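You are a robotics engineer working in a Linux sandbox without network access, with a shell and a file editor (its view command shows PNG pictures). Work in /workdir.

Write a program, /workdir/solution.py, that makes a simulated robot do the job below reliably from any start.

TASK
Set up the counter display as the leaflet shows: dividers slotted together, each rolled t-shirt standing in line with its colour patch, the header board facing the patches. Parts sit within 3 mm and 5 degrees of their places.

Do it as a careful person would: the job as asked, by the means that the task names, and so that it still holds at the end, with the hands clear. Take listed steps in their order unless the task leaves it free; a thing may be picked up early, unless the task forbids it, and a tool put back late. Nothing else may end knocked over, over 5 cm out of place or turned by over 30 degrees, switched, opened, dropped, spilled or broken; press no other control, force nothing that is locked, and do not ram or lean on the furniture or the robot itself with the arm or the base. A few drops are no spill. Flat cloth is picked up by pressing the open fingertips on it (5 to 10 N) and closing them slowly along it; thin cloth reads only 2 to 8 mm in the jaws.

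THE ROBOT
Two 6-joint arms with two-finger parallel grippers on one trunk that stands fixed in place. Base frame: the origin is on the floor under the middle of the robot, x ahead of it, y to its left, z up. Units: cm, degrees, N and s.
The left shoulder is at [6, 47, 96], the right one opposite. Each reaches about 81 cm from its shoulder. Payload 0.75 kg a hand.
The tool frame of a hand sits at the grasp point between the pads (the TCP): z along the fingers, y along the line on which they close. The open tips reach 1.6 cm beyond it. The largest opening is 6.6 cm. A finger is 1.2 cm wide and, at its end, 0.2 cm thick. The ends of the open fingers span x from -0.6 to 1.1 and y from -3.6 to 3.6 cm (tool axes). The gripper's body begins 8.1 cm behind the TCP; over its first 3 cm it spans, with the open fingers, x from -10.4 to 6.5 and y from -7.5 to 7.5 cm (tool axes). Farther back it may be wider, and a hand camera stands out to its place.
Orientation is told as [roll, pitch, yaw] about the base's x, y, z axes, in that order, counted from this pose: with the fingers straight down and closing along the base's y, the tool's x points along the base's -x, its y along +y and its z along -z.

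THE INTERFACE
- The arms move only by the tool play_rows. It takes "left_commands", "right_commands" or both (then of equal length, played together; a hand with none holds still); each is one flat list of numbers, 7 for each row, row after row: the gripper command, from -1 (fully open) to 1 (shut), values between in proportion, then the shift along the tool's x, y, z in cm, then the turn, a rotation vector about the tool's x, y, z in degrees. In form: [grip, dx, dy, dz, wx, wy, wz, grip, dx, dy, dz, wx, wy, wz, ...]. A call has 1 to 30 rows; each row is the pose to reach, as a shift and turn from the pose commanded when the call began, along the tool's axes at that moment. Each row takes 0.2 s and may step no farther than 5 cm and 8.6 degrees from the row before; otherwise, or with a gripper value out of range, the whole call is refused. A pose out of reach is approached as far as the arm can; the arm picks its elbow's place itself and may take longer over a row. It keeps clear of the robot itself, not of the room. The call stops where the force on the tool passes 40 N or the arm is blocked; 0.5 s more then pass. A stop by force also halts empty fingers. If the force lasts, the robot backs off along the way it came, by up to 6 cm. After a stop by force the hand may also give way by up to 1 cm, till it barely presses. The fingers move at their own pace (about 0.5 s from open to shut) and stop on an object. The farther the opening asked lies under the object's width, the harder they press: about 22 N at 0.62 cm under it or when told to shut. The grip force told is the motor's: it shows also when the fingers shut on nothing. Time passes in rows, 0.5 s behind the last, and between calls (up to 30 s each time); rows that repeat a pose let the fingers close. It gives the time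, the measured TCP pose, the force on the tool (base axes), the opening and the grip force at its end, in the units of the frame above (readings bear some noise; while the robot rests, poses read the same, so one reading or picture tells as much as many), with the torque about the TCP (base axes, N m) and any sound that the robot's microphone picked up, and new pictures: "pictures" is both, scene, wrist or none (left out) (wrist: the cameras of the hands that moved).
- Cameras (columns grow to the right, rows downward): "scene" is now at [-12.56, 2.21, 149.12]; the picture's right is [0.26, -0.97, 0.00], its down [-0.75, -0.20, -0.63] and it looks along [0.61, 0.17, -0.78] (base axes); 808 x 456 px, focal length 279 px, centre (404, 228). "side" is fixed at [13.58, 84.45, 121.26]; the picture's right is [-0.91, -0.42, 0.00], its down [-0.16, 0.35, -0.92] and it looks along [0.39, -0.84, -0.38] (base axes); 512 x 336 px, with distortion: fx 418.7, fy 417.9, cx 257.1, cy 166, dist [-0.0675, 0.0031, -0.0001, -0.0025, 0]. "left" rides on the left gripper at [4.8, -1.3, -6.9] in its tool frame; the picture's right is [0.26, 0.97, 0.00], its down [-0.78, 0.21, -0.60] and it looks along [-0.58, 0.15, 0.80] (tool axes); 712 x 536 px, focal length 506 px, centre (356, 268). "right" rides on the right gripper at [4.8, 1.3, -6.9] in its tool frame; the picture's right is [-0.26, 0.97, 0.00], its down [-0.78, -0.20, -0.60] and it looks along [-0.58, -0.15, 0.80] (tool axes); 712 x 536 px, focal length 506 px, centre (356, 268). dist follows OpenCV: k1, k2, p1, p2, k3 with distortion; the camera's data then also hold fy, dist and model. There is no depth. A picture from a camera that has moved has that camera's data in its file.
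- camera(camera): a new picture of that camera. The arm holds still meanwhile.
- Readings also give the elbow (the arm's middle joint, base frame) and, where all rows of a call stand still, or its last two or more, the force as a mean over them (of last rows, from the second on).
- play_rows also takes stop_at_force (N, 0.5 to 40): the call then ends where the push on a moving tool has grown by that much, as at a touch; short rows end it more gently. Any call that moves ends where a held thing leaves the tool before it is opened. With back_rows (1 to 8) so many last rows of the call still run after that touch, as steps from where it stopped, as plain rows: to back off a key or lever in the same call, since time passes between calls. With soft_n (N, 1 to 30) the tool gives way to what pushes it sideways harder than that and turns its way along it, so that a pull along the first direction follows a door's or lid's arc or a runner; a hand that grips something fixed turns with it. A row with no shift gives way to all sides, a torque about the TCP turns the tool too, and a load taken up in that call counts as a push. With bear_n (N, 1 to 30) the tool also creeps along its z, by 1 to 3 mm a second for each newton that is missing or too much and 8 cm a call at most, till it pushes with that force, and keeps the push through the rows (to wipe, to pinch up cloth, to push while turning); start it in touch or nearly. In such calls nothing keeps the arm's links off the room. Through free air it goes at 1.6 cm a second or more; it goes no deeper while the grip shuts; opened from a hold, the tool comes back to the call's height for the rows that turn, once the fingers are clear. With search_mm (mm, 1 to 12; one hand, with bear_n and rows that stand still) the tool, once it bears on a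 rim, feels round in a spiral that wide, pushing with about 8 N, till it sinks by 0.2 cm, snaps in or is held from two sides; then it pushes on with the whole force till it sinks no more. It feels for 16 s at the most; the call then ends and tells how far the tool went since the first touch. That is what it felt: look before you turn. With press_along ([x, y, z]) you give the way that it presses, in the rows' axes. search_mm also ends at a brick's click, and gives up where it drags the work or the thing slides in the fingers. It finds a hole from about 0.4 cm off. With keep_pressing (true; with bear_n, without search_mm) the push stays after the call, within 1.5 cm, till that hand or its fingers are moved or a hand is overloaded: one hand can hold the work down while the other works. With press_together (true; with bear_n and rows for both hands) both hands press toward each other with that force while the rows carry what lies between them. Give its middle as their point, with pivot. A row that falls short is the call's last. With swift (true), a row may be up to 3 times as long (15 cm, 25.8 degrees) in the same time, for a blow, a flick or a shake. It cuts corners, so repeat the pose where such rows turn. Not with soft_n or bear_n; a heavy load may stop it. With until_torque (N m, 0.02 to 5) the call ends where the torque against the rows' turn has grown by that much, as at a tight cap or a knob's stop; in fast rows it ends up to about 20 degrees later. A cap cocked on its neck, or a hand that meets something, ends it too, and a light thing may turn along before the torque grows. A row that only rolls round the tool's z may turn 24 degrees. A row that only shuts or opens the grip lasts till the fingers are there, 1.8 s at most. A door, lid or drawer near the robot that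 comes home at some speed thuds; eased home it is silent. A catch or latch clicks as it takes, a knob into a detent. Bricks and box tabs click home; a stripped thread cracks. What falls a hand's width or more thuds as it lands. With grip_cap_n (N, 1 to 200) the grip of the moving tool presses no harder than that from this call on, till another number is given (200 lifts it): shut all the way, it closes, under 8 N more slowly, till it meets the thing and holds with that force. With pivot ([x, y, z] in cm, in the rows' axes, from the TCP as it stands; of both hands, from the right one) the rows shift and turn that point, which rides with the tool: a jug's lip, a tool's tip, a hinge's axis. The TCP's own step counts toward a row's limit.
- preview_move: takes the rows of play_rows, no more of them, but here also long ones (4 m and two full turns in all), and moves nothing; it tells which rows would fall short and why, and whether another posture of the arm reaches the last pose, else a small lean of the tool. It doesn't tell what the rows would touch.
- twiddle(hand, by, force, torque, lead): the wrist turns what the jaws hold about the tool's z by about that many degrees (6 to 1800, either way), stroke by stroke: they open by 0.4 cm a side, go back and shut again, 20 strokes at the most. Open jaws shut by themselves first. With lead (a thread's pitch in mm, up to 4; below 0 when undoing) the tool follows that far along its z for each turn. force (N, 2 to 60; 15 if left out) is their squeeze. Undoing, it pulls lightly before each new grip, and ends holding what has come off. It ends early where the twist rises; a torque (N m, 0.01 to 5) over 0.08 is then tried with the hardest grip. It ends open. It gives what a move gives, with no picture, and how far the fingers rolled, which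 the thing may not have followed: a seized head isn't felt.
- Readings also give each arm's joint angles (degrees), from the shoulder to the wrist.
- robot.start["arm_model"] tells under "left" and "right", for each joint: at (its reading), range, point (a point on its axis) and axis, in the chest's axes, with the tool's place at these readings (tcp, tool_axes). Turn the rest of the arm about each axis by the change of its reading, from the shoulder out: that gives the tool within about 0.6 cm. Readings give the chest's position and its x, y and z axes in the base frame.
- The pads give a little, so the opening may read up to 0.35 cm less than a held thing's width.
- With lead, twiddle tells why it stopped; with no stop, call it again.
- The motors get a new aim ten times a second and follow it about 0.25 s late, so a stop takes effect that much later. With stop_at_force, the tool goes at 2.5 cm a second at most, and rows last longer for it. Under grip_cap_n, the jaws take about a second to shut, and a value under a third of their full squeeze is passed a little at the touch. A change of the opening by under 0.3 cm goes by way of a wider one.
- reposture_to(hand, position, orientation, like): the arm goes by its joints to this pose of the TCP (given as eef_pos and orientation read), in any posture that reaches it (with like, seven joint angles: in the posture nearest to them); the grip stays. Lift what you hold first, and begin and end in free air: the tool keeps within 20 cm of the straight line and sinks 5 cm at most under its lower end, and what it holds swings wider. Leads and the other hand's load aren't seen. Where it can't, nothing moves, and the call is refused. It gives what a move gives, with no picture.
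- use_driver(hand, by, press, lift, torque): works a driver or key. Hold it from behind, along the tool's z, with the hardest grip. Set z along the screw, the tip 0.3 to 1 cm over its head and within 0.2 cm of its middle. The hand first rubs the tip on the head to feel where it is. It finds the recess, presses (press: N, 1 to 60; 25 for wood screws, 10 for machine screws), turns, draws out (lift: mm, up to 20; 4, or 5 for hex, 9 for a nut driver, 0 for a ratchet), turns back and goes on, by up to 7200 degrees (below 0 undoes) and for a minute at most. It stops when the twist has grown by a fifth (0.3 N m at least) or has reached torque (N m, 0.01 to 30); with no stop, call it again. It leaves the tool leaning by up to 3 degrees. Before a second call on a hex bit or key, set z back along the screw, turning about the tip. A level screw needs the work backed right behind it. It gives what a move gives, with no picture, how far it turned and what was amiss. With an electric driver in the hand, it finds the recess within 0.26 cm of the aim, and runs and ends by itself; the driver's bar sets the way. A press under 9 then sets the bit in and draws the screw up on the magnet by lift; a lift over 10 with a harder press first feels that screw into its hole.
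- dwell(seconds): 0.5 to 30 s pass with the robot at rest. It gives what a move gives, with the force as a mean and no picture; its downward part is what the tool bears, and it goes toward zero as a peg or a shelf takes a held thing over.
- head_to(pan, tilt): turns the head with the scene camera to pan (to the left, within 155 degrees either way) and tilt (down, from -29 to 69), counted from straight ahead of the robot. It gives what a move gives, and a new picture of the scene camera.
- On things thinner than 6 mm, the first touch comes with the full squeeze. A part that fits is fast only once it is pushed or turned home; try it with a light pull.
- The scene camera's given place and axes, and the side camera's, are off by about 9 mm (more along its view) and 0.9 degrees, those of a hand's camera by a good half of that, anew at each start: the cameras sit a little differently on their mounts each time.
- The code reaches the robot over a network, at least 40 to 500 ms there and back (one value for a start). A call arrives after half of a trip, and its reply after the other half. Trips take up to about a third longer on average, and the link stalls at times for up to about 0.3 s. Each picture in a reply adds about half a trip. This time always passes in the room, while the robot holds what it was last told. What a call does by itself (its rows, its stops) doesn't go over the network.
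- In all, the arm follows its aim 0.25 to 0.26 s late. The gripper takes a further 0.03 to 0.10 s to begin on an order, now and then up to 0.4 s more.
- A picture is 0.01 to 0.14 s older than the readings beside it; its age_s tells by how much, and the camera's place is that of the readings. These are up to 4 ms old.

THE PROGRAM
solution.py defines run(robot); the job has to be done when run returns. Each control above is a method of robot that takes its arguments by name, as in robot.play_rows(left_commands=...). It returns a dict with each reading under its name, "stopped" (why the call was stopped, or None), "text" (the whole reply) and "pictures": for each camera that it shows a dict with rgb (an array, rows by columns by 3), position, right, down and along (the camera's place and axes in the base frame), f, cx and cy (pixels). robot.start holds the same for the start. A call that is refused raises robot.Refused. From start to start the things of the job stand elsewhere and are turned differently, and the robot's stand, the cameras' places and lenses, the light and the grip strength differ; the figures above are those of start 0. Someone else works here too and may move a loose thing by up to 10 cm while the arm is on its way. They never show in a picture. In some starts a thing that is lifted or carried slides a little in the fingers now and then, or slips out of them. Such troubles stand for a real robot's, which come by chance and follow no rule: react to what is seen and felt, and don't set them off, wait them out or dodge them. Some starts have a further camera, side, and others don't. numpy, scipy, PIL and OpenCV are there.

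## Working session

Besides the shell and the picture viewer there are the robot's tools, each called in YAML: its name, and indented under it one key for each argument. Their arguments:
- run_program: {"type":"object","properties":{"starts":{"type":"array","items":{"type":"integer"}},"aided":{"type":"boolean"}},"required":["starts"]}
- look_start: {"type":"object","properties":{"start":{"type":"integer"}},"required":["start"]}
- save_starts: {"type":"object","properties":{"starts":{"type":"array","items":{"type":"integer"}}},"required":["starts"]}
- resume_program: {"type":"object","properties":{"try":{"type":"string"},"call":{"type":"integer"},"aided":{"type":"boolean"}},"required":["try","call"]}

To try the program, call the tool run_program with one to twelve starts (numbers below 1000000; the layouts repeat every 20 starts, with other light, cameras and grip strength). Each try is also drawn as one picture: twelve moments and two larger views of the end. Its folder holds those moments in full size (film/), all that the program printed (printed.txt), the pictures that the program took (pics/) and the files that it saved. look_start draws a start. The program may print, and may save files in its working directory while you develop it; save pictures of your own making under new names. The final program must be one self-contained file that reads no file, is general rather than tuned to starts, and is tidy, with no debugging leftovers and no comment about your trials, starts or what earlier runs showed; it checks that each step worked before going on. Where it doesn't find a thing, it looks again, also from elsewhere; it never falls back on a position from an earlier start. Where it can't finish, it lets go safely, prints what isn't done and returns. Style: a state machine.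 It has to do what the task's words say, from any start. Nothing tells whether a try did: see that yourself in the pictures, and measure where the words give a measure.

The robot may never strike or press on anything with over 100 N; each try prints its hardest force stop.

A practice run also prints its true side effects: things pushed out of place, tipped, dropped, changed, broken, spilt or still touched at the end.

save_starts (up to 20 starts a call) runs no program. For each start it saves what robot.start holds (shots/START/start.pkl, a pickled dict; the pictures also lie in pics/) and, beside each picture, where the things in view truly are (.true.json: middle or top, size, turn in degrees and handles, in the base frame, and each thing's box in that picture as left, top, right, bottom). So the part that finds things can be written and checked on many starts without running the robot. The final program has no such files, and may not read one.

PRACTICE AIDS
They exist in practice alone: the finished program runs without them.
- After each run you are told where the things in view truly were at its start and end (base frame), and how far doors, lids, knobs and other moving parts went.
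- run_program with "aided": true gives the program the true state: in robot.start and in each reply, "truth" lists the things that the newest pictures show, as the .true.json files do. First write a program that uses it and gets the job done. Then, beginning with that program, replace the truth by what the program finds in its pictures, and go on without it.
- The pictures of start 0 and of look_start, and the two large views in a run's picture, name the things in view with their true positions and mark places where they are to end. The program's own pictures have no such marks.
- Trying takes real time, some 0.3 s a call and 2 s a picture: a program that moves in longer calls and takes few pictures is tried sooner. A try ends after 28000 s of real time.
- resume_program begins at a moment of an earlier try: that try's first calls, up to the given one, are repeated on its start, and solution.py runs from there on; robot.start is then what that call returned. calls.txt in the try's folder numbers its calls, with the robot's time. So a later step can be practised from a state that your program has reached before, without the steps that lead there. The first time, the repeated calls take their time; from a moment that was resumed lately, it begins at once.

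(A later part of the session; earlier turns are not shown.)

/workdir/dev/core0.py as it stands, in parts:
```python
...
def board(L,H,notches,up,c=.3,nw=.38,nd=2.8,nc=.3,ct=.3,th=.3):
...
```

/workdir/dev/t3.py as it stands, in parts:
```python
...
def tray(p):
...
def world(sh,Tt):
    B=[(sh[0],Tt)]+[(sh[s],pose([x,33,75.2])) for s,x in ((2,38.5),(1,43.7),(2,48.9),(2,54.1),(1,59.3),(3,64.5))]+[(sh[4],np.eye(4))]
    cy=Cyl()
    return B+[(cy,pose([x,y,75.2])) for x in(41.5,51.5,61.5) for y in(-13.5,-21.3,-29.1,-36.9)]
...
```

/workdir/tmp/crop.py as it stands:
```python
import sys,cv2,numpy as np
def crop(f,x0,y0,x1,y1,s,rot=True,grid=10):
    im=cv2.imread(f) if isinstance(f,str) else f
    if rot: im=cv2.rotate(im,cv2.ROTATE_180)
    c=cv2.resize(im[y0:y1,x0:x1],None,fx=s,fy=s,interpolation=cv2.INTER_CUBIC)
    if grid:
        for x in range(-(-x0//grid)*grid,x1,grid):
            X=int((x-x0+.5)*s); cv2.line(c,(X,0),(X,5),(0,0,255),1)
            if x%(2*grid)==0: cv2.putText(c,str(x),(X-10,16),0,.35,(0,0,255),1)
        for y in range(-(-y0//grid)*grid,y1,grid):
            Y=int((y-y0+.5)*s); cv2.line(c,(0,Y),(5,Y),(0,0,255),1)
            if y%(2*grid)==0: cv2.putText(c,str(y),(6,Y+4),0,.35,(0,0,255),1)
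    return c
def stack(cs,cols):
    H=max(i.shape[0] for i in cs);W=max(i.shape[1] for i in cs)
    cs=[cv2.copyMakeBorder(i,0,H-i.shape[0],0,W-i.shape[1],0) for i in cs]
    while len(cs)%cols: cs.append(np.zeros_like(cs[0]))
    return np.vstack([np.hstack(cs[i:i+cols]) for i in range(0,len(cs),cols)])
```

```bash
mkdir -p /workdir/src && cd /workdir && cat > src/a_geometry.py <<'EOF'
"""Sets up the counter display: dividers, rolled t-shirts and header board.

The parts are found by matching their edges in the pictures.  The same matches
calibrate both arms and their cameras, so that the program works in true poses.
A state machine (class Job) then moves one part at a time and checks each step.
Units are cm and, unless a name or a call says degrees, radians.
"""
from functools import lru_cache
from itertools import combinations, product

import cv2
import numpy as np
from scipy.spatial import ConvexHull
from scipy.spatial.transform import Rotation

X, Y, Z = np.eye(3)


# ---------------------------------------------------------------- poses

def pose(position=(0, 0, 0), rotation=np.eye(3)):
    T = np.eye(4)
    T[:3, :3], T[:3, 3] = rotation, position
    return T


def inv(T):
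    return pose(-T[:3, :3].T @ T[:3, 3], T[:3, :3].T)


def apply(T, points):
    return np.asarray(points) @ T[:3, :3].T + T[:3, 3]


def rotate(vector):
    return cv2.Rodrigues(np.asarray(vector, float))[0]


def turn(axis, degrees):
    return pose(rotation=rotate(axis * np.radians(degrees)))


def step(d):
    """The pose for a shift d[:3] and a rotation vector d[3:]."""
    return pose(d[:3], rotate(d[3:]))


def gap(A, B):
    """Shift and rotation vector from B to A, along the outer axes."""
    turned = Rotation.from_matrix(A[:3, :3] @ B[:3, :3].T).as_rotvec()
    return np.r_[A[:3, 3] - B[:3, 3], turned]


def raised(T, height):
    return pose(height * Z) @ T


def adjoint(T):
    """Turns a small step in the frame T into the same motion in the outer frame."""
    R = T[:3, :3]
    return np.block([[R, np.cross(T[:3, 3], R.T).T], [np.zeros((3, 3)), R]])


def spread(shift, degrees):
    """Covariance of a pose from its standard deviations."""
    return np.diag(np.r_[np.ones(3) * shift, np.ones(3) * np.radians(degrees)] ** 2)


def root(covariance):
    values, vectors = np.linalg.eigh(covariance)
    keep = values > 1e-12
    return vectors[:, keep] * np.sqrt(values[keep])


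def norm(vectors):
    return np.linalg.norm(vectors, axis=-1)


def bearing(vector):
    return np.degrees(np.arctan2(vector[1], vector[0]))


def wrap(degrees):
    return (degrees + 180) % 360 - 180


# ---------------------------------------------------------------- shapes
# A part's frame lies in the middle of its foot, z up, x from its front to its back.

TRAY_X, TRAY_Y, TRAY_HEIGHT, TRAY_FLOOR = 8.675, 11.355, 6.17, 0.6
PITCH, GRID_X, HEADER_X = 5.3, -0.2, 7.81
PATCH_Z = 2.40, 4.18
BOARD = 0.3
ROLL_RADIUS, ROLL_HEIGHT = 2.2, 9.0
OPEN, TIP = 6.6, 1.57


class Shape:
    """Convex solids that hide and obstruct, and straight edges that a camera can see."""

    def __init__(self, length=0.0, height=0.0):
        self.length, self.height = length, height
        self.solids, self.corners = [], np.zeros((0, 3))
        self.skin = np.zeros((0, 3))
        self.edges = np.zeros((0, 4, 3))

    def solid(self, corners):
        corners = np.array(corners, float)
        planes = np.unique(ConvexHull(corners).equations.round(5), axis=0)
        touches = np.abs(corners @ planes[:, :3].T + planes[:, 3]) < 1e-3
        ridges = [np.linspace(corners[i], corners[j], int(norm(corners[i] - corners[j]) / 0.5) + 2)
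                  for i, j in combinations(range(len(corners)), 2) if (touches[i] & touches[j]).sum() > 1]
        self.solids.append(planes)
        self.corners = np.vstack([self.corners, corners])
        self.skin = np.vstack([self.skin, *ridges])

    def box(self, xs, ys, zs):
        self.solid(list(product(xs, ys, zs)))

    def edge(self, a, b, *faces):
        """An edge from a to b that shows where one of its faces (their normals) does."""
        a, b = np.array(a, float), np.array(b, float)
        count = int(norm(b - a) / 0.4 + 0.3)
        along = (b - a) / norm(b - a)
        samples = [[a + (b - a) * (i + 0.5) / count, along, faces[0], faces[-1]] for i in range(count)]
        self.edges = np.concatenate([self.edges, np.reshape(samples, (-1, 4, 3))])

    def outline(self, eye):
        """Points and directions of the edges that face an eye."""
        sight = eye - self.edges[:, 0]
        facing = np.einsum('nfi,ni->nf', self.edges[:, 2:], sight).max(1) > 0.03 * norm(sight)
        return self.edges[facing, 0], self.edges[facing, 1]

    def hides(self, eye, points, margin=-0.01):
        hidden = np.zeros(len(points), bool)
        for planes in self.solids:
            room = margin - planes[:, 3] - planes[:, :3] @ eye
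            rate = (points - eye) @ planes[:, :3].T
            reach = room / np.where(rate == 0, 1e-9, rate)
            enter, leave = np.where(rate < 0, reach, 0).max(1), np.where(rate >= 0, reach, 1).min(1)
            hidden |= enter < np.minimum(leave, 1)
        return hidden

    def distance(self, points):
        return np.min([(points @ planes[:, :3].T + planes[:, 3]).max(1) for planes in self.solids], axis=0)


class Roll(Shape):
    """A rolled t-shirt: a cylinder with rounded rims, seen by its silhouette."""
    RIM = 0.3

    def __init__(self):
        super().__init__(2 * ROLL_RADIUS, ROLL_HEIGHT)
        angles = np.arange(48) * np.pi / 24
        self.ring = np.c_[np.cos(angles), np.sin(angles), 0 * angles]
        self.solid([u * (ROLL_RADIUS - 0.08) + z * Z for u in self.ring[::3] for z in (0.12, ROLL_HEIGHT - 0.12)])

    def outline(self, eye):
        points, directions = [], []
        if norm(eye[:2]) > ROLL_RADIUS:
            heights = np.arange(0.6, ROLL_HEIGHT - 0.5, 0.3)
            for side in (-1, 1):
                angle = np.arctan2(eye[1], eye[0]) + side * np.arccos(ROLL_RADIUS / norm(eye[:2]))
                points.append(ROLL_RADIUS * np.array([np.cos(angle), np.sin(angle), 0]) + np.outer(heights, Z))
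                directions.append(np.tile(Z, (len(heights), 1)))
        for z, outward in ((self.RIM, -Z), (ROLL_HEIGHT - self.RIM, Z)):
            core = self.ring * (ROLL_RADIUS - self.RIM) + z * Z
            across, along = ((eye - core) * self.ring).sum(1), (eye - core) @ outward
            normal = np.abs(along)[:, None] * self.ring + np.outer(np.abs(across), outward)
            grazed = across * along < 0
            points.append((core + self.RIM * normal / norm(normal)[:, None])[grazed])
            directions.append(np.cross(Z, self.ring)[grazed])
        return np.vstack(points), np.vstack(directions)

    def distance(self, points):
        return np.maximum(norm(points[:, :2]) - ROLL_RADIUS, np.abs(points[:, 2] - ROLL_HEIGHT / 2) - ROLL_HEIGHT / 2)


def board_shape(length, height, notches=(), notches_up=False, top_corner=0.23):
    shape, half = Shape(length, height), length / 2
    near, far = (top_corner, 0.38) if notches_up else (0.38, top_corner)
    rim = [(-half, near), (near - half, 0)]
    for y in notches:
        rim += [(y - 0.51, 0), (y - 0.19, 0.32), (y - 0.19, 2.87), (y + 0.19, 2.87), (y + 0.19, 0.32), (y + 0.51, 0)]
    rim += [(half - near, 0), (half, near), (half, height - far), (half - far, height),
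            (far - half, height), (-half, height - far)]
    rim = np.array([(0, y, height - z if notches_up else z) for y, z in rim], float)[::-1 if notches_up else 1]
    for a, b in zip(rim, np.roll(rim, -1, axis=0)):
        for face in (X, -X):
            shape.edge(a + face * BOARD / 2, b + face * BOARD / 2, face, np.cross(b - a, X) / norm(b - a))
    shape.box((-BOARD / 2, BOARD / 2), (-half, half), (0, height))
    return shape


def tray_shape():
    shape = Shape(2 * TRAY_Y, TRAY_HEIGHT)
    top, inner_x, inner_y, pad_y = TRAY_HEIGHT, 8.0, 10.87, 10.45
    shape.box((-TRAY_X, TRAY_X), (-TRAY_Y, TRAY_Y), (0, TRAY_FLOOR))
    grooves = [GRID_X - PITCH / 2, GRID_X + PITCH / 2]
    pads = np.reshape([-inner_x] + [x + d for x in grooves for d in (-0.185, 0.185)] + [HEADER_X - 0.185], (3, 2))
    for s in (-1, 1):
        shape.box((s * inner_x, s * TRAY_X), (-TRAY_Y, TRAY_Y), (0, top))
        shape.box((-TRAY_X, TRAY_X), (s * pad_y, s * TRAY_Y), (0, top))
        for z, face in ((0, []), (top, [Z])):
            shape.edge((s * TRAY_X, -TRAY_Y, z), (s * TRAY_X, TRAY_Y, z), s * X, *face)
            shape.edge((-TRAY_X, s * TRAY_Y, z), (TRAY_X, s * TRAY_Y, z), s * Y, *face)
        shape.edge((s * inner_x, -pad_y, top), (s * inner_x, pad_y, top), -s * X, Z)
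        shape.edge((s * inner_x, -pad_y, TRAY_FLOOR), (s * inner_x, pad_y, TRAY_FLOOR), -s * X)
        for k in (-1, 1):
            shape.edge((k * TRAY_X, s * TRAY_Y, 0), (k * TRAY_X, s * TRAY_Y, top), k * X, s * Y)
        for a, b in pads:
            shape.edge((a + 0.3, s * pad_y, top), (b - 0.3, s * pad_y, top), Z, -s * Y)
            shape.edge((a + 0.3, s * inner_y, top), (b - 0.3, s * inner_y, top), Z)
        for x in pads.ravel()[1:]:
            shape.edge((x, s * pad_y, TRAY_FLOOR), (x, s * pad_y, top - 0.3), -s * Y)
    prints = [(-10.63, 10.63, 1.78, 4.81)] + [(y - 2, y + 2, *PATCH_Z) for y in COLUMNS]
    for y0, y1, z0, z1 in prints:
        frame = [(-TRAY_X - 0.01, y, z) for y, z in ((y0, z0), (y1, z0), (y1, z1), (y0, z1), (y0, z0))]
        for a, b in zip(frame, frame[1:]):
            shape.edge(a, b, -X)
    return shape


@lru_cache(maxsize=None)
def finger_shape(width):
    """Both fingers in the tool frame, with the edges that their own camera sees."""
    shape = Shape()
    for s in (-1, 1):
        def at(x, y, z):
            return x, s * (y + width / 2), z
        waist = [at(x, y, -3) for x, y in product((-1.77, 1.76), (0.45, 2.19))]
        shape.solid(waist + [at(x, y, TIP) for x, y in product((-0.15, 0.82), (0, 0.2))])
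        shape.solid(waist + [at(x, y, z) for x, y, z in product((-2.7, 2.9), (0.45, 2.5), (-5.5, -8.1))])
        inward = -s * Y
        shape.edge(at(0.70, 0, TIP), at(-0.07, 0, TIP), inward)
        shape.edge(at(-0.146, -0.006, 1.557), at(-1.772, 0.446, -3), inward)
        shape.edge(at(0.831, 0.191, 1.583), at(1.5, 1.633, -1.728), X)
    return shape


def wrist_shape(side):
    """The gripper's body, its cameras and the wrist, in the tool frame."""
    shape = Shape()
    shape.box((-2.6, 2.6), (-7.5, 7.5), (-12.5, -8.1))
    shape.box((-3.5, 3.5), (-3.0, 3.0), (-22.0, -11.0))
    shape.box((-10.6, -2.6), (-2.4, 2.4), (-14.0, -9.5))
    shape.box((2.6, 7.0), (-side * 2.9, side * 0.3), (-10.5, -6.9))
    return shape


COLUMNS = PITCH * np.array([1.5, 0.5, -0.5, -1.5])
SHAPES = {
    'tray': tray_shape(),
    'long divider': board_shape(21.58, 5.6, (-PITCH, 0, PITCH), notches_up=True),
    'short divider': board_shape(15.5, 5.6, (-PITCH / 2, PITCH / 2)),
    'header board': board_shape(21.58, 16.5, top_corner=0.67),
    't-shirt': Roll(),
}
EOF
cat > src/b_arm.py <<'EOF'


# ---------------------------------------------------------------- what is uncertain

class Frame:
    """An uncertain pose; corrections are small steps along its own axes."""

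    def __init__(self, T=np.eye(4)):
        self.T = T

    def correct(self, d):
        self.T = self.T @ step(d)


class Offsets:
    """By how much an arm's joints truly stand off their readings."""

    def __init__(self):
        self.angles = np.zeros(6)

    def correct(self, d):
        self.angles = self.angles + d


class Belief:
    """One covariance over all uncertain items, six numbers each."""

    def __init__(self):
        self.items, self.P = [], np.zeros((0, 0))

    def reset(self, item, covariance):
        if item not in self.items:
            item.columns = slice(len(self.P), len(self.P) + 6)
            self.items.append(item)
            self.P = np.pad(self.P, (0, 6))
        self.P[item.columns] = self.P[:, item.columns] = 0
        self.widen(item, covariance)

    def widen(self, item, covariance):
        self.P[item.columns, item.columns] += covariance

    def correct(self, d):
        for item in self.items:
            item.correct(d[item.columns])

    def motion(self, item, effect):
        """Spreads an item's 6 x 6 effect over the columns of all items."""
        full = np.zeros((6, len(self.P)))
        full[:, item.columns] = effect
        return full


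# ---------------------------------------------------------------- arms

JOINTS = [0, 1, 3, 4, 5, 6]
FINGERS_DOWN = np.diag([-1.0, 1.0, -1.0])
WRIST = np.array([0, 0, -20.0])


def leaning(yaw, tilt, roll=0):
    """A tool rotation whose fingers lean by tilt towards the bearing yaw (degrees)."""
    return turn(Z, yaw) @ turn(Y, -tilt) @ turn(X, roll) @ pose(rotation=FINGERS_DOWN)


def camera_pose(picture):
    axes = np.c_[picture['right'], picture['down'], picture['along']]
    return pose(picture['position'], Rotation.from_matrix(axes).as_matrix())


class Arm:
    """Kinematics and calibration of one arm.  q are the joint angles as they are read."""

    def __init__(self, name, start):
        model, chest = start['arm_model'][name], np.array(start['chest position'])
        self.name, self.side = name, 1 if name == 'left' else -1
        self.zero = np.radians(model['at'])[JOINTS]
        self.limits = np.radians(model['range'])[JOINTS]
        self.axes = np.array(model['axis'])[JOINTS]
        self.axes /= norm(self.axes)[:, None]
        self.points = np.array(model['point'])[JOINTS] + chest
        self.flange = pose(model['tcp'] + chest, Rotation.from_matrix(np.transpose(model['tool_axes'])).as_matrix())
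        self.shoulder = self.points[1]
        self.body = wrist_shape(self.side)
        self.base, self.offsets, self.jitter = Frame(pose(self.shoulder)), Offsets(), Frame()
        self.mount = Frame(inv(self.told_pose(start)) @ camera_pose(start['pictures'][name]))
        self.read(start)

    def doubt(self, belief):
        belief.reset(self.base, spread(2, [0.6, 0.6, 2]))
        belief.reset(self.offsets, np.diag(np.radians([1.5, 1, 1, 3, 3, 3]) ** 2))
        belief.reset(self.mount, spread([0.5, 0.5, 1.1], 0.5))
        belief.reset(self.jitter, spread(0, 0))

    def told_pose(self, reply):
        rotation = Rotation.from_euler('xyz', reply[self.name + '_orientation'], degrees=True).as_matrix()
        return pose(reply[self.name + '_eef_pos'], rotation @ FINGERS_DOWN)

    def read(self, reply):
        self.q = self.solve(self.told_pose(reply), np.radians(reply[self.name + '_joint angles'])[JOINTS])
        self.width = reply[self.name + '_width']

    def chain(self, q):
        """The tool pose of the flawless arm, and its joints' axes and points."""
        T, axes, points = np.eye(4), np.zeros((6, 3)), np.zeros((6, 3))
        for j in range(6):
            axes[j], points[j] = T[:3, :3] @ self.axes[j], apply(T, self.points[j])
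            R = rotate(axes[j] * (q[j] - self.zero[j]))
            T = pose(points[j] - R @ points[j], R) @ T
        return T @ self.flange, axes, points

    def solve(self, T, q):
        """Joint angles near q that bring the flawless arm to T."""
        for _ in range(40):
            at, axes, points = self.chain(q)
            miss = gap(T, at)
            if np.abs(miss).max() < 1e-4:
                break
            J = np.vstack([np.cross(axes, at[:3, 3] - points).T, axes.T])
            change = np.linalg.lstsq(J, miss, rcond=1e-6)[0]
            q = np.clip(q + change / max(1, np.abs(change).max() / 0.3), *self.limits.T)
        return q

    def stand(self):
        return self.base.T @ pose(-self.shoulder)

    def tool(self, q=None):
        """Where the tool truly is at the readings q."""
        q = self.q if q is None else q
        return self.stand() @ self.chain(q + self.offsets.angles)[0] @ self.jitter.T

    def angles(self, T, q):
        """The readings near q at which the tool truly is at T."""
        return self.solve(inv(self.stand()) @ T, q + self.offsets.angles) - self.offsets.angles

    def stretch(self, T):
        """How far the wrist is from the shoulder with the tool at T."""
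        return norm(apply(T, WRIST) - self.base.T[:3, 3])

    def motion(self, belief, q):
        """How the true tool moves with each correction of the belief."""
        _, axes, points = self.chain(q + self.offsets.angles)
        joints = adjoint(self.stand()) @ np.vstack([np.cross(points, axes).T, axes.T])
        return (belief.motion(self.base, adjoint(self.base.T)) + belief.motion(self.offsets, joints)
                + belief.motion(self.jitter, adjoint(self.tool(q))))
EOF
cat > src/c_vision.py <<'EOF'


# ---------------------------------------------------------------- pictures

class View:
    """A picture, with the state of the arms when it was taken."""
    BINS = 12

    def __init__(self, picture, arm, arms):
        self.arm, self.told = arm, camera_pose(picture)
        self.q = {a: a.q for a in arms}
        self.widths = {a: round(max(a.width, 0), 1) for a in arms}
        self.rgb, self.f = np.ascontiguousarray(picture['rgb']), picture['f']
        self.centre = np.array([picture['cx'], picture['cy']]) - 0.5
        self.size = np.array(self.rgb.shape[1::-1])
        self.smooth = cv2.GaussianBlur(self.rgb.astype(np.float32), (0, 0), 0.7)
        self.maps = None

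    def camera(self):
        return self.arm.tool(self.q[self.arm]) @ self.arm.mount.T if self.arm else self.told

    def pixels(self, local):
        return local[..., :2] / np.maximum(local[..., 2:], 0.1) * self.f + self.centre

    def inside(self, pixels):
        return ((pixels > 4) & (pixels < self.size - 5)).all(-1)

    def on_plane(self, pixels, height):
        """Where the rays of these pixels meet a level plane; far away if they don't."""
        camera = self.camera()
        rays = np.c_[(pixels - self.centre) / self.f, np.ones(len(pixels))] @ camera[:3, :3].T
        return camera[:3, 3] + rays * ((height - camera[2, 3]) / np.minimum(rays[:, 2:], -1e-3))

    def slopes(self, T, points, directions):
        """Pixels and normals of edges of a thing at T, and how its motion shifts them across."""
        camera = self.camera()
        M = inv(camera) @ T
        local = apply(M, points)
        pixels = self.pixels(local)
        along = self.pixels(apply(M, points + 0.01 * directions)) - pixels
        normals = along[:, ::-1] * [-1, 1] / (norm(along)[:, None] + 1e-12)
        depth = local[:, 2]
        pull = np.c_[normals, -(normals * local[:, :2]).sum(1) / depth] * (self.f / depth)[:, None] @ camera[:3, :3].T
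        return pixels, normals, np.c_[pull, np.cross(apply(T, points), pull)]

    def bins(self, normals):
        return np.round(np.arctan2(normals[..., 1], normals[..., 0]) * self.BINS / np.pi).astype(int) % self.BINS

    def edge_distance(self, pixels, normals):
        """Pixels to the nearest edge of the picture that runs the same way."""
        if self.maps is None:
            soft = cv2.GaussianBlur(self.smooth, (0, 0), 0.5)
            dx, dy = cv2.Sobel(soft, cv2.CV_32F, 1, 0), cv2.Sobel(soft, cv2.CV_32F, 0, 1)
            best = (dx * dx + dy * dy).argmax(2)[..., None]
            dx, dy = (np.take_along_axis(d, best, 2)[..., 0].astype(np.int16) for d in (dx, dy))
            edges = cv2.Canny(dx, dy, 20, 40, L2gradient=True) > 0
            angles = np.arctan2(dy, dx) * self.BINS / np.pi
            self.maps = np.zeros((self.BINS, *edges.shape), np.float16)
            for b in range(self.BINS):
                alike = edges & (np.abs((angles - b + self.BINS / 2) % self.BINS - self.BINS / 2) < 1.1)
                self.maps[b] = np.minimum(cv2.distanceTransform((~alike).astype(np.uint8), cv2.DIST_L2, 3), 99)
        at = np.clip(np.round(pixels), 0, self.size - 1).astype(int)
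        return self.maps[self.bins(normals), at[..., 1], at[..., 0]].astype(np.float32)

    def crossings(self, pixels, normals, radius):
        """Offsets and strengths of the five clearest edges along each normal."""
        offsets = np.arange(-radius - 2, radius + 3.0)
        lines = pixels[:, None] + offsets[:, None] * normals[:, None]
        profile = 0
        for aside in range(-2, 3):
            at = (lines + aside * (normals[:, ::-1] * [1, -1])[:, None]).astype(np.float32)
            profile += cv2.remap(self.smooth, at, None, cv2.INTER_CUBIC, borderMode=cv2.BORDER_REPLICATE) / 5
        slope = norm(profile[:, 2:] - profile[:, :-2]) / 2
        a, b, c = slope[:, :-2], slope[:, 1:-1], slope[:, 2:]
        peaks = np.where((b > a) & (b >= c), b, 0)
        places = offsets[2:-2] + np.clip(0.5 * (a - c) / np.minimum(a - 2 * b + c, -1e-6), -0.5, 0.5)
        order = np.argsort(-peaks, axis=1)[:, :5]
        peaks = np.take_along_axis(peaks, order, 1)
        return np.take_along_axis(places, order, 1), peaks ** 2 / (peaks ** 2 + 36)

    def segments(self):
        """The picture's straight lines, as pairs of pixels."""
        large = cv2.resize(self.rgb.max(2), None, fx=2, fy=2, interpolation=cv2.INTER_CUBIC)
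        lines = cv2.createLineSegmentDetector().detect(large)[0]
        return np.zeros((0, 2, 2)) if lines is None else lines.reshape(-1, 2, 2) / 2 - 0.25

    def tints(self, points):
        """Colours at these points, as two log ratios that don't depend on brightness."""
        at = np.round(self.pixels(apply(inv(self.camera()), points))).astype(int)
        red, green, blue = np.log(self.smooth[at[:, 1], at[:, 0]] + 4).T
        return np.c_[red - (green + blue) / 2, (green - blue) * 0.87]


def match_edges(A, offsets, strengths, z, blurs):
    """Finds the correction z (unit prior) whose edge shifts A z best meet the crossings.

    Returns z, its information matrix and the weight of each edge point."""
    start = z
    for blur in blurs:
        miss = offsets - (A @ (z - start))[:, None]
        odds = strengths * np.exp(-0.5 * (miss / blur) ** 2)
        odds *= 0.25 / blur ** 2 / (odds.sum(1, keepdims=True) + 0.15)
        information = A.T @ (odds.sum(1)[:, None] * A) + np.eye(len(z))
        z = z + np.linalg.solve(information, A.T @ (odds * miss).sum(1) - z)
    return z, information


# ---------------------------------------------------------------- the things on the counter

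class Thing(Frame):
    """The tray or a part.  T is its pose in the room or, while an arm holds it, in that tool."""

    def __init__(self, kind, T):
        super().__init__(T)
        self.kind, self.shape = kind, SHAPES[kind]
        self.holder = None
        self.column = None

    def pose(self, view=None):
        if self.holder is None:
            return self.T
        return self.holder.tool(view.q[self.holder] if view else None) @ self.T


class World:
    """Keeps the things and the arms' calibration in step with the pictures."""

    def __init__(self, arms):
        self.arms, self.things, self.belief = arms, [], Belief()
        self.random = np.random.default_rng(0)
        for arm in arms:
            arm.doubt(self.belief)

    def add(self, thing, covariance):
        if thing not in self.things:
            self.things.append(thing)
        self.belief.reset(thing, covariance)

    def shown(self, view, points, skip=None):
        """Which of these points the view shows; skip is a thing that hides nothing."""
        camera = view.camera()
        eye, local = camera[:3, 3], apply(inv(camera), points)
        shown = (local[:, 2] > 1) & view.inside(view.pixels(local))
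        blockers = [(thing.shape, thing.pose(view), -0.01) for thing in self.things if thing is not skip]
        for arm in self.arms:
            tool = arm.tool(view.q[arm])
            blockers.append((finger_shape(view.widths[arm]), tool, 0.08))
            if arm is not view.arm:
                blockers.append((arm.body, tool, 0.2))
        sight = (points - eye) / norm(points - eye)[:, None]
        for shape, T, margin in blockers:
            corners = apply(T, shape.corners) - eye
            middle = corners.mean(0)
            near = shown & (norm(np.cross(sight, middle)) < norm(corners - middle).max() + 0.5)
            if near.any():
                back = inv(T)
                shown[near] = ~shape.hides(apply(back, eye), apply(back, points[near]), margin)
        return shown

    def outline(self, view, thing, T):
        """The edge points and directions, in its own frame, that a thing at T would show."""
        eye = apply(inv(T), view.camera()[:3, 3])
        points, directions = thing.shape.outline(eye)
        keep = ~thing.shape.hides(eye, points)
        points, directions = points[keep], directions[keep]
        keep = self.shown(view, apply(T, points), thing)
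        return points[keep], directions[keep]

    def support(self, view, thing, T):
        """The share of a thing's edge points that lie on edges of the picture, and their number."""
        pixels, normals, _ = view.slopes(T, *self.outline(view, thing, T))
        return (view.edge_distance(pixels, normals) < 1.5).sum() / max(len(pixels), 1), len(pixels)

    def rater(self, views, thing, T):
        """A function that rates small steps of a thing from T, and how its edges feel these steps."""
        seen, feel = [], np.zeros((6, 6))
        for view in views:
            points, directions = self.outline(view, thing, T)
            stride = len(points) // 130 + 1
            points, directions = points[::stride], directions[::stride]
            if len(points):
                _, normals, slopes = view.slopes(T, points, directions)
                seen.append((view, inv(view.camera()) @ T, points, normals, stride))
                J = slopes @ adjoint(T)
                feel += J.T @ J / len(J) / len(views)

        def rate(steps, blur):
            turns, score = Rotation.from_rotvec(steps[:, 3:]).as_matrix(), np.zeros(len(steps))
            for view, M, points, normals, stride in seen:
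                local = points @ (M[:3, :3] @ turns).transpose(0, 2, 1) + apply(M, steps[:, :3])[:, None]
                pixels = view.pixels(local)
                nearness = np.exp(-0.5 * (view.edge_distance(pixels, normals) / blur) ** 2)
                score += stride * ((nearness - 0.4) * view.inside(pixels)).sum(1)
            return score
        return rate, feel

    def search(self, views, thing, T, covariance, draws=3000):
        """The step from T, within this covariance, that suits the views best, and its score."""
        rate, feel = self.rater(views, thing, T)
        L = root(covariance)
        z = self.random.normal(size=(draws, L.shape[1]))
        z[0] = 0
        for blur in (5, 4, 3, 2, 1.4, 1):
            score = rate(z @ L.T, blur) - 0.5 * (z * z).sum(1)
            best = z[np.argsort(-score)[:draws // 250 + 2]]
            near = root(np.linalg.inv(L.T @ feel @ L / (0.5 * blur) ** 2 + np.eye(L.shape[1])))
            z = np.vstack([best, np.repeat(best, 50, 0) + self.random.normal(size=(50 * len(best), len(near))) @ near.T])
        return L @ best[0], score.max()

    def drift(self, view, thing):
        """How a thing moves against the view's camera with each correction of the belief."""
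        belief, arm = self.belief, view.arm
        motion = -arm.motion(belief, view.q[arm]) - belief.motion(arm.mount, adjoint(view.camera()))
        if thing.holder:
            motion += thing.holder.motion(belief, view.q[thing.holder])
        return motion + belief.motion(thing, adjoint(thing.pose(view)))

    def lock_on(self, view, thing):
        """Moves the belief to where a thing matches the view best, if it could be pixels away."""
        T = thing.pose(view)
        drift = adjoint(inv(T)) @ self.drift(view, thing)
        covariance = drift @ self.belief.P @ drift.T
        if np.trace(self.rater([view], thing, T)[1] @ covariance) < 2.5 ** 2:
            return np.zeros(len(self.belief.P))
        found, _ = self.search([view], thing, T, 1.7 * covariance)
        if self.support(view, thing, T @ step(found))[0] < 0.5:
            return np.zeros(len(self.belief.P))
        return self.belief.P @ drift.T @ np.linalg.pinv(covariance, 1e-9) @ found

    def edge_rows(self, view, things, fingers):
        """Pixels, normals and dependence on the belief of all edge points in view."""
        rows = []
        for thing in things:
            T = thing.pose(view)
            pixels, normals, slopes = view.slopes(T, *self.outline(view, thing, T))
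            rows.append((pixels, normals, slopes @ self.drift(view, thing)))
        if fingers:
            arm = view.arm
            edges = finger_shape(view.widths[arm]).edges
            pixels, normals, slopes = view.slopes(arm.tool(view.q[arm]), edges[:, 0], edges[:, 1])
            J = -slopes @ self.belief.motion(arm.mount, adjoint(view.camera()))
            rows.append([a[view.inside(pixels)] for a in (pixels, normals, J)])
        return [np.concatenate(a) for a in zip(*rows)]

    def absorb(self, view, first=(), fingers=False):
        """Corrects the belief by a view, locking on to the things in first beforehand.

        Returns for each thing in view whether it was seen where it is believed to be."""
        belief = self.belief
        for arm in self.arms:
            belief.reset(arm.jitter, spread(0.03, 0.04))
        belief.widen(view.arm.offsets, np.eye(6) * np.radians(0.01) ** 2)
        L = root(belief.P)
        z = np.zeros(L.shape[1])
        for thing in first:
            change = self.lock_on(view, thing)
            belief.correct(change)
            z += np.linalg.lstsq(L, change, rcond=None)[0]
        things = [t for t in self.things if len(self.outline(view, t, t.pose(view))[0]) >= 12]
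        seen, information = {}, np.eye(len(z))
        for radius, blurs in ((6, (2, 1.5, 1.2, 1)), (3, (1, 0.7, 0.7)), (3, (0.7, 0.7))):
            rows = self.edge_rows(view, things, fingers) if things else [[]]
            if len(rows[0]) == 0:
                break
            pixels, normals, J = rows
            better, information = match_edges(J @ L, *view.crossings(pixels, normals, radius), z, blurs)
            belief.correct(L @ (better - z))
            z = better
            seen.update({t: self.support(view, t, t.pose(view)) for t in things})
            things = [t for t in things if seen[t][0] > 0.45]
        belief.P = L @ np.linalg.solve(information, L.T)
        for arm in self.arms:
            arm.jitter.T = np.eye(4)
        return seen
EOF
cat > dev/lib.py <<'EOF'
import sys,pickle,time,glob,os
sys.path[:0]=['/workdir/dev','/workdir/tmp']
for _f in sorted(glob.glob('/workdir/src/[a-y]_*.py')): exec(compile(open(_f).read(),_f,'exec'))
from crop import stack
np.set_printoptions(precision=2,suppress=True,linewidth=220)
def draw(world,view,things=None,s=1,hands=False):
    im=cv2.resize(view.rgb[:,:,::-1].copy(),None,fx=s,fy=s,interpolation=cv2.INTER_CUBIC)
    def dot(p,c): cv2.circle(im,tuple(np.round(((p+.5)*s-.5)*16).astype(int)),14,c,-1,cv2.LINE_AA,4)
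    for t in things or world.things:
        T=t.pose(view); u,n,_=view.slopes(T,*world.outline(view,t,T)); d=view.edge_distance(u,n)
        for p,k in zip(u,d): dot(p,(0,255,0) if k<1.5 else (0,0,255))
    if hands:
        for a in world.arms:
            for sh in [finger_shape(view.widths[a])]+[a.body]*(a is not view.arm):
                l=apply(inv(view.camera())@a.tool(view.q[a]),sh.skin)
                for p in view.pixels(l[l[:,2]>1]):
                    if np.abs(p).max()<2000: dot(p,(255,255,0))
    return cv2.rotate(im,cv2.ROTATE_180) if view.arm else im
EOF
cat > dev/u1.py <<'EOF'
from lib import *
for s in (6,16):
    st,log=pickle.load(open(f'runs/006_start{s}/log.pkl','rb'))
    arms=[Arm(h,st) for h in('left','right')]; w=World(arms); tray=Thing('tray',pose([52.5,3,75.9])); w.add(tray,spread(0,0))
    for a in arms:
        L=[e for e in log if e[0]==a.name and e[2] is not None and e[4].get('pictures')]
        for e in L:
            for b in arms: b.read(e[4])
            v=View(e[4]['pictures'][a.name],a,arms); n=len(w.outline(v,tray,tray.T)[0])
            if n<250: continue
            t=time.time(); r=w.absorb(v,[tray]); print(s,a.name,n,np.round(r[tray],2),round(time.time()-t,2),np.degrees(a.offsets.angles),gap(a.base.T,pose(a.shoulder))[:3],a.mount.T[:3,3])
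EOF
python dev/u1.py
```

```text
6 left 691 [  0.88 313.  ] 0.36 [ 0.72  0.4   0.14 -3.97  3.09 -2.48] [ 2.69 -0.87  1.43] [ 4.81 -1.14 -7.23]
6 left 915 [  0.85 915.  ] 0.31 [ 0.5   0.69 -0.07 -3.45  3.05 -3.16] [ 2.36 -1.    0.34] [ 5.12 -1.09 -8.1 ]
6 left 757 [  0.93 754.  ] 0.31 [ 0.49  0.01  0.08 -3.46  3.33 -3.19] [ 2.25 -0.91  0.21] [ 4.79 -0.85 -8.11]
6 left 591 [  0.9 596. ] 0.32 [ 0.45 -0.29 -0.06 -3.49  3.63 -3.21] [ 2.43 -1.03  0.28] [ 5.01 -0.97 -8.  ]
6 left 423 [  0.97 429.  ] 0.3 [ 0.41 -0.2  -0.67 -3.47  4.2  -3.28] [ 2.09 -1.22  0.43] [ 5.08 -0.71 -7.7 ]
6 left 384 [  0.89 385.  ] 0.2 [ 0.42 -0.16 -0.61 -3.49  4.1  -3.26] [ 2.11 -1.21  0.53] [ 5.09 -0.71 -7.7 ]
6 left 749 [  0.93 748.  ] 0.23 [ 0.41 -0.15 -0.76 -3.48  4.22 -3.33] [ 2.06 -1.22  0.43] [ 5.07 -0.69 -7.71]
6 left 785 [  0.9 782. ] 0.23 [ 0.42 -0.13 -0.76 -3.47  4.18 -3.34] [ 2.07 -1.19  0.49] [ 5.07 -0.69 -7.67]
6 left 340 [  0.92 340.  ] 0.21 [ 0.42 -0.13 -0.77 -3.46  4.21 -3.36] [ 2.08 -1.2   0.48] [ 5.07 -0.69 -7.67]
6 left 325 [  0.85 325.  ] 0.21 [ 0.4  -0.06 -0.88 -3.45  4.3  -3.38] [ 2.03 -1.21  0.43] [ 5.07 -0.68 -7.69]
6 left 389 [  0.97 389.  ] 0.21 [ 0.4  -0.03 -0.92 -3.46  4.33 -3.35] [ 2.02 -1.2   0.38] [ 5.05 -0.67 -7.71]
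6 left 769 [  0.96 771.  ] 0.22 [ 0.41 -0.08 -0.88 -3.45  4.32 -3.34] [ 2.04 -1.18  0.38] [ 5.05 -0.67 -7.7 ]
6 left 819 [  0.86 820.  ] 0.22 [ 0.41 -0.07 -0.89 -3.44  4.31 -3.35] [ 2.04 -1.18  0.4 ] [ 5.06 -0.67 -7.7 ]
6 left 727 [  0.94 725.  ] 0.2 [ 0.4  -0.09 -0.76 -3.41  4.23 -3.41] [ 2.07 -1.21  0.52] [ 5.06 -0.68 -7.64]
6 left 324 [  0.84 328.  ] 0.2 [ 0.4  -0.09 -0.77 -3.4   4.23 -3.43] [ 2.06 -1.21  0.51] [ 5.06 -0.67 -7.64]
6 left 920 [  0.96 923.  ] 0.22 [ 0.39 -0.12 -0.72 -3.43  4.22 -3.4 ] [ 2.08 -1.22  0.53] [ 5.07 -0.67 -7.63]
6 left 762 [  0.97 762.  ] 0.22 [ 0.37 -0.14 -0.7  -3.44  4.19 -3.41] [ 2.07 -1.23  0.52] [ 5.06 -0.67 -7.63]
6 right 606 [  0.82 570.  ] 0.34 [-0.6  -0.11 -0.04  3.52  0.33  1.63] [ 0.51 -0.61  0.7 ] [ 4.74  1.28 -7.05]
6 right 865 [  0.74 756.  ] 0.32 [-0.71  0.02  0.23  3.32  0.44  1.41] [ 0.7  -0.43  0.5 ] [ 5.    1.53 -7.35]
6 right 259 [  0.89 218.  ] 0.33 [-0.37 -0.2   0.14  3.33  0.66  2.43] [ 1.38 -1.31  0.48] [ 4.92  1.9  -7.05]
6 right 662 [  0.91 665.  ] 0.21 [-0.38 -0.07  0.17  3.34  0.6   2.39] [ 1.35 -1.29  0.49] [ 4.92  1.88 -7.07]
6 right 417 [  0.84 416.  ] 0.21 [-0.37 -0.06  0.08  3.31  0.64  2.44] [ 1.34 -1.34  0.47] [ 4.9   1.9  -7.09]
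6 right 487 [  0.92 486.  ] 0.21 [-0.38 -0.07  0.15  3.32  0.6   2.48] [ 1.38 -1.32  0.5 ] [ 4.92  1.93 -7.08]
6 right 505 [  0.93 505.  ] 0.21 [-0.38 -0.07  0.15  3.3   0.57  2.49] [ 1.37 -1.33  0.54] [ 4.92  1.93 -7.07]
6 right 330 [  0.91 332.  ] 0.21 [-0.39 -0.13  0.09  3.29  0.68  2.44] [ 1.34 -1.27  0.49] [ 4.93  1.91 -7.06]
6 right 470 [  0.91 471.  ] 0.2 [-0.39 -0.12  0.24  3.29  0.55  2.41] [ 1.36 -1.23  0.61] [ 4.95  1.9  -7.04]
6 right 414 [  0.94 415.  ] 0.2 [-0.4  -0.11  0.23  3.29  0.55  2.41] [ 1.36 -1.23  0.62] [ 4.95  1.9  -7.04]
6 right 603 [  0.93 606.  ] 0.21 [-0.41 -0.13  0.26  3.29  0.52  2.41] [ 1.36 -1.23  0.64] [ 4.96  1.9  -7.03]
6 right 412 [  0.78 415.  ] 0.2 [-0.4  -0.39  0.28  3.3   0.57  2.39] [ 1.37 -1.18  0.66] [ 4.98  1.88 -6.99]
6 right 250 [  0.93 250.  ] 0.2 [-0.41 -0.35  0.27  3.29  0.56  2.39] [ 1.36 -1.19  0.67] [ 4.97  1.89 -6.99]
6 right 357 [  0.91 357.  ] 0.21 [-0.41 -0.35  0.29  3.29  0.55  2.38] [ 1.37 -1.18  0.68] [ 4.97  1.88 -6.98]
6 right 832 [  0.91 829.  ] 0.22 [-0.41 -0.37  0.29  3.29  0.53  2.36] [ 1.34 -1.17  0.68] [ 4.96  1.87 -6.98]
6 right 673 [  0.86 677.  ] 0.21 [-0.42 -0.39  0.29  3.3   0.55  2.31] [ 1.31 -1.14  0.68] [ 4.96  1.87 -6.97]
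16 left 900 [  0.86 821.  ] 0.35 [ 0.19 -0.44 -0.34  0.48 -1.16 -0.33] [ 0.17 -0.62  1.73] [ 4.35 -1.22 -6.53]
16 left 697 [  0.92 725.  ] 0.31 [ 0.27 -0.52 -0.39 -0.07 -1.11 -0.18] [ 0.99 -0.87  0.89] [ 5.17 -1.28 -7.26]
16 left 818 [  0.92 769.  ] 0.22 [ 0.01 -0.4  -0.11 -0.33 -1.42 -0.92] [ 0.43 -1.05  0.97] [ 5.23 -1.51 -7.5 ]
16 left 472 [  0.92 441.  ] 0.33 [-0.05 -0.17  0.04 -0.06 -1.85 -1.14] [ 0.28 -1.1   0.61] [ 5.25 -1.43 -8.22]
16 left 251 [  0.77 252.  ] 0.21 [ 0.03 -0.29 -0.01 -0.03 -2.03 -0.94] [ 0.39 -0.93  0.72] [ 5.25 -1.42 -8.2 ]
16 left 724 [  0.95 723.  ] 0.22 [ 0.04 -0.3  -0.01 -0.1  -1.96 -0.94] [ 0.36 -0.97  0.61] [ 5.2  -1.41 -8.21]
16 left 447 [  0.87 443.  ] 0.23 [ 0.02 -0.32 -0.04 -0.11 -1.94 -0.99] [ 0.34 -0.96  0.59] [ 5.22 -1.43 -8.23]
16 left 542 [  0.88 543.  ] 0.21 [ 0.01 -0.39 -0.05 -0.12 -1.9  -1.04] [ 0.33 -0.99  0.54] [ 5.22 -1.43 -8.26]
16 left 383 [  0.88 387.  ] 0.2 [ 0.03 -0.38 -0.05 -0.12 -1.89 -1.02] [ 0.36 -0.97  0.54] [ 5.22 -1.44 -8.25]
16 left 347 [  0.94 347.  ] 0.2 [ 0.02 -0.39 -0.07 -0.13 -1.87 -1.04] [ 0.35 -0.97  0.53] [ 5.22 -1.44 -8.26]
16 left 655 [  0.92 655.  ] 0.21 [ 0.01 -0.44 -0.09 -0.13 -1.83 -1.06] [ 0.34 -0.99  0.51] [ 5.22 -1.44 -8.27]
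16 left 448 [  0.83 449.  ] 0.21 [ 0.01 -0.42 -0.11 -0.12 -1.82 -1.08] [ 0.34 -0.99  0.49] [ 5.22 -1.44 -8.27]
16 left 380 [  0.92 377.  ] 0.21 [ 0.01 -0.53 -0.11 -0.13 -1.77 -1.11] [ 0.34 -1.04  0.51] [ 5.24 -1.4  -8.28]
16 left 592 [  0.87 592.  ] 0.23 [ 0.   -0.53 -0.13 -0.13 -1.77 -1.12] [ 0.32 -1.04  0.51] [ 5.24 -1.4  -8.28]
16 left 469 [  0.93 467.  ] 0.22 [ 0.01 -0.57 -0.12 -0.14 -1.77 -1.11] [ 0.35 -1.06  0.53] [ 5.25 -1.39 -8.28]
16 left 869 [  0.9 869. ] 0.23 [ 0.   -0.59 -0.1  -0.13 -1.79 -1.09] [ 0.35 -1.06  0.55] [ 5.25 -1.39 -8.27]
16 left 808 [  0.9 809. ] 0.23 [ 0.02 -0.58 -0.08 -0.14 -1.82 -1.07] [ 0.36 -1.04  0.56] [ 5.25 -1.4  -8.26]
16 left 545 [  0.9 546. ] 0.22 [ 0.01 -0.58 -0.09 -0.14 -1.82 -1.08] [ 0.35 -1.04  0.56] [ 5.25 -1.4  -8.27]
16 left 579 [  0.88 579.  ] 0.22 [ 0.02 -0.58 -0.1  -0.13 -1.82 -1.08] [ 0.35 -1.03  0.56] [ 5.25 -1.4  -8.26]
16 right 437 [  0.18 429.  ] 0.3 [ 0.15  0.02  0.02 -1.25  0.41  0.24] [0.01 0.35 0.18] [ 4.75  1.25 -6.94]
16 right 734 [  0.27 744.  ] 0.29 [ 1.42 -0.53 -1.3   0.33  2.02  3.29] [ 2.31 -1.91  0.99] [ 4.87  1.   -5.01]
16 right 779 [  0.41 863.  ] 0.31 [ 1.47 -1.29 -2.2  -3.16  5.16  3.39] [ 1.62 -2.17  1.34] [ 3.01  1.15 -2.69]
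16 right 387 [  0.15 420.  ] 0.31 [ 1.27 -1.19 -2.03 -2.95  4.78  2.74] [ 1.06 -1.88  1.29] [ 2.88  0.91 -2.65]
16 right 871 [  0.17 867.  ] 0.19 [ 1.14 -1.28 -1.54 -2.83  4.23  2.38] [ 0.93 -1.78  1.66] [ 2.86  1.01 -2.57]
16 right 652 [  0.16 653.  ] 0.19 [ 1.13 -1.23 -1.59 -2.8   4.18  2.32] [ 0.84 -1.79  1.69] [ 2.84  0.98 -2.55]
16 right 813 [  0.26 815.  ] 0.19 [ 1.1  -1.48 -1.71 -2.87  4.44  2.34] [ 0.98 -1.67  1.76] [ 3.02  1.03 -2.57]
16 right 921 [  0.66 921.  ] 0.22 [ 1.07 -1.18 -1.69 -2.95  4.32  2.2 ] [ 0.89 -1.66  1.56] [ 3.08  1.15 -2.77]
16 right 583 [  0.13 590.  ] 0.19 [ 1.05 -1.13 -1.69 -2.93  4.35  2.07] [ 0.87 -1.62  1.55] [ 3.08  1.14 -2.78]
16 right 463 [  0.15 463.  ] 0.18 [ 1.   -1.03 -1.66 -2.88  4.17  2.13] [ 0.77 -1.55  1.63] [ 3.13  1.14 -2.81]
16 right 250 [  0.31 249.  ] 0.18 [ 0.99 -1.02 -1.66 -2.88  4.17  2.11] [ 0.75 -1.54  1.62] [ 3.12  1.13 -2.81]
16 right 917 [  0.21 917.  ] 0.19 [ 0.97 -1.04 -1.66 -2.85  4.18  2.12] [ 0.72 -1.46  1.69] [ 3.14  1.09 -2.72]
```

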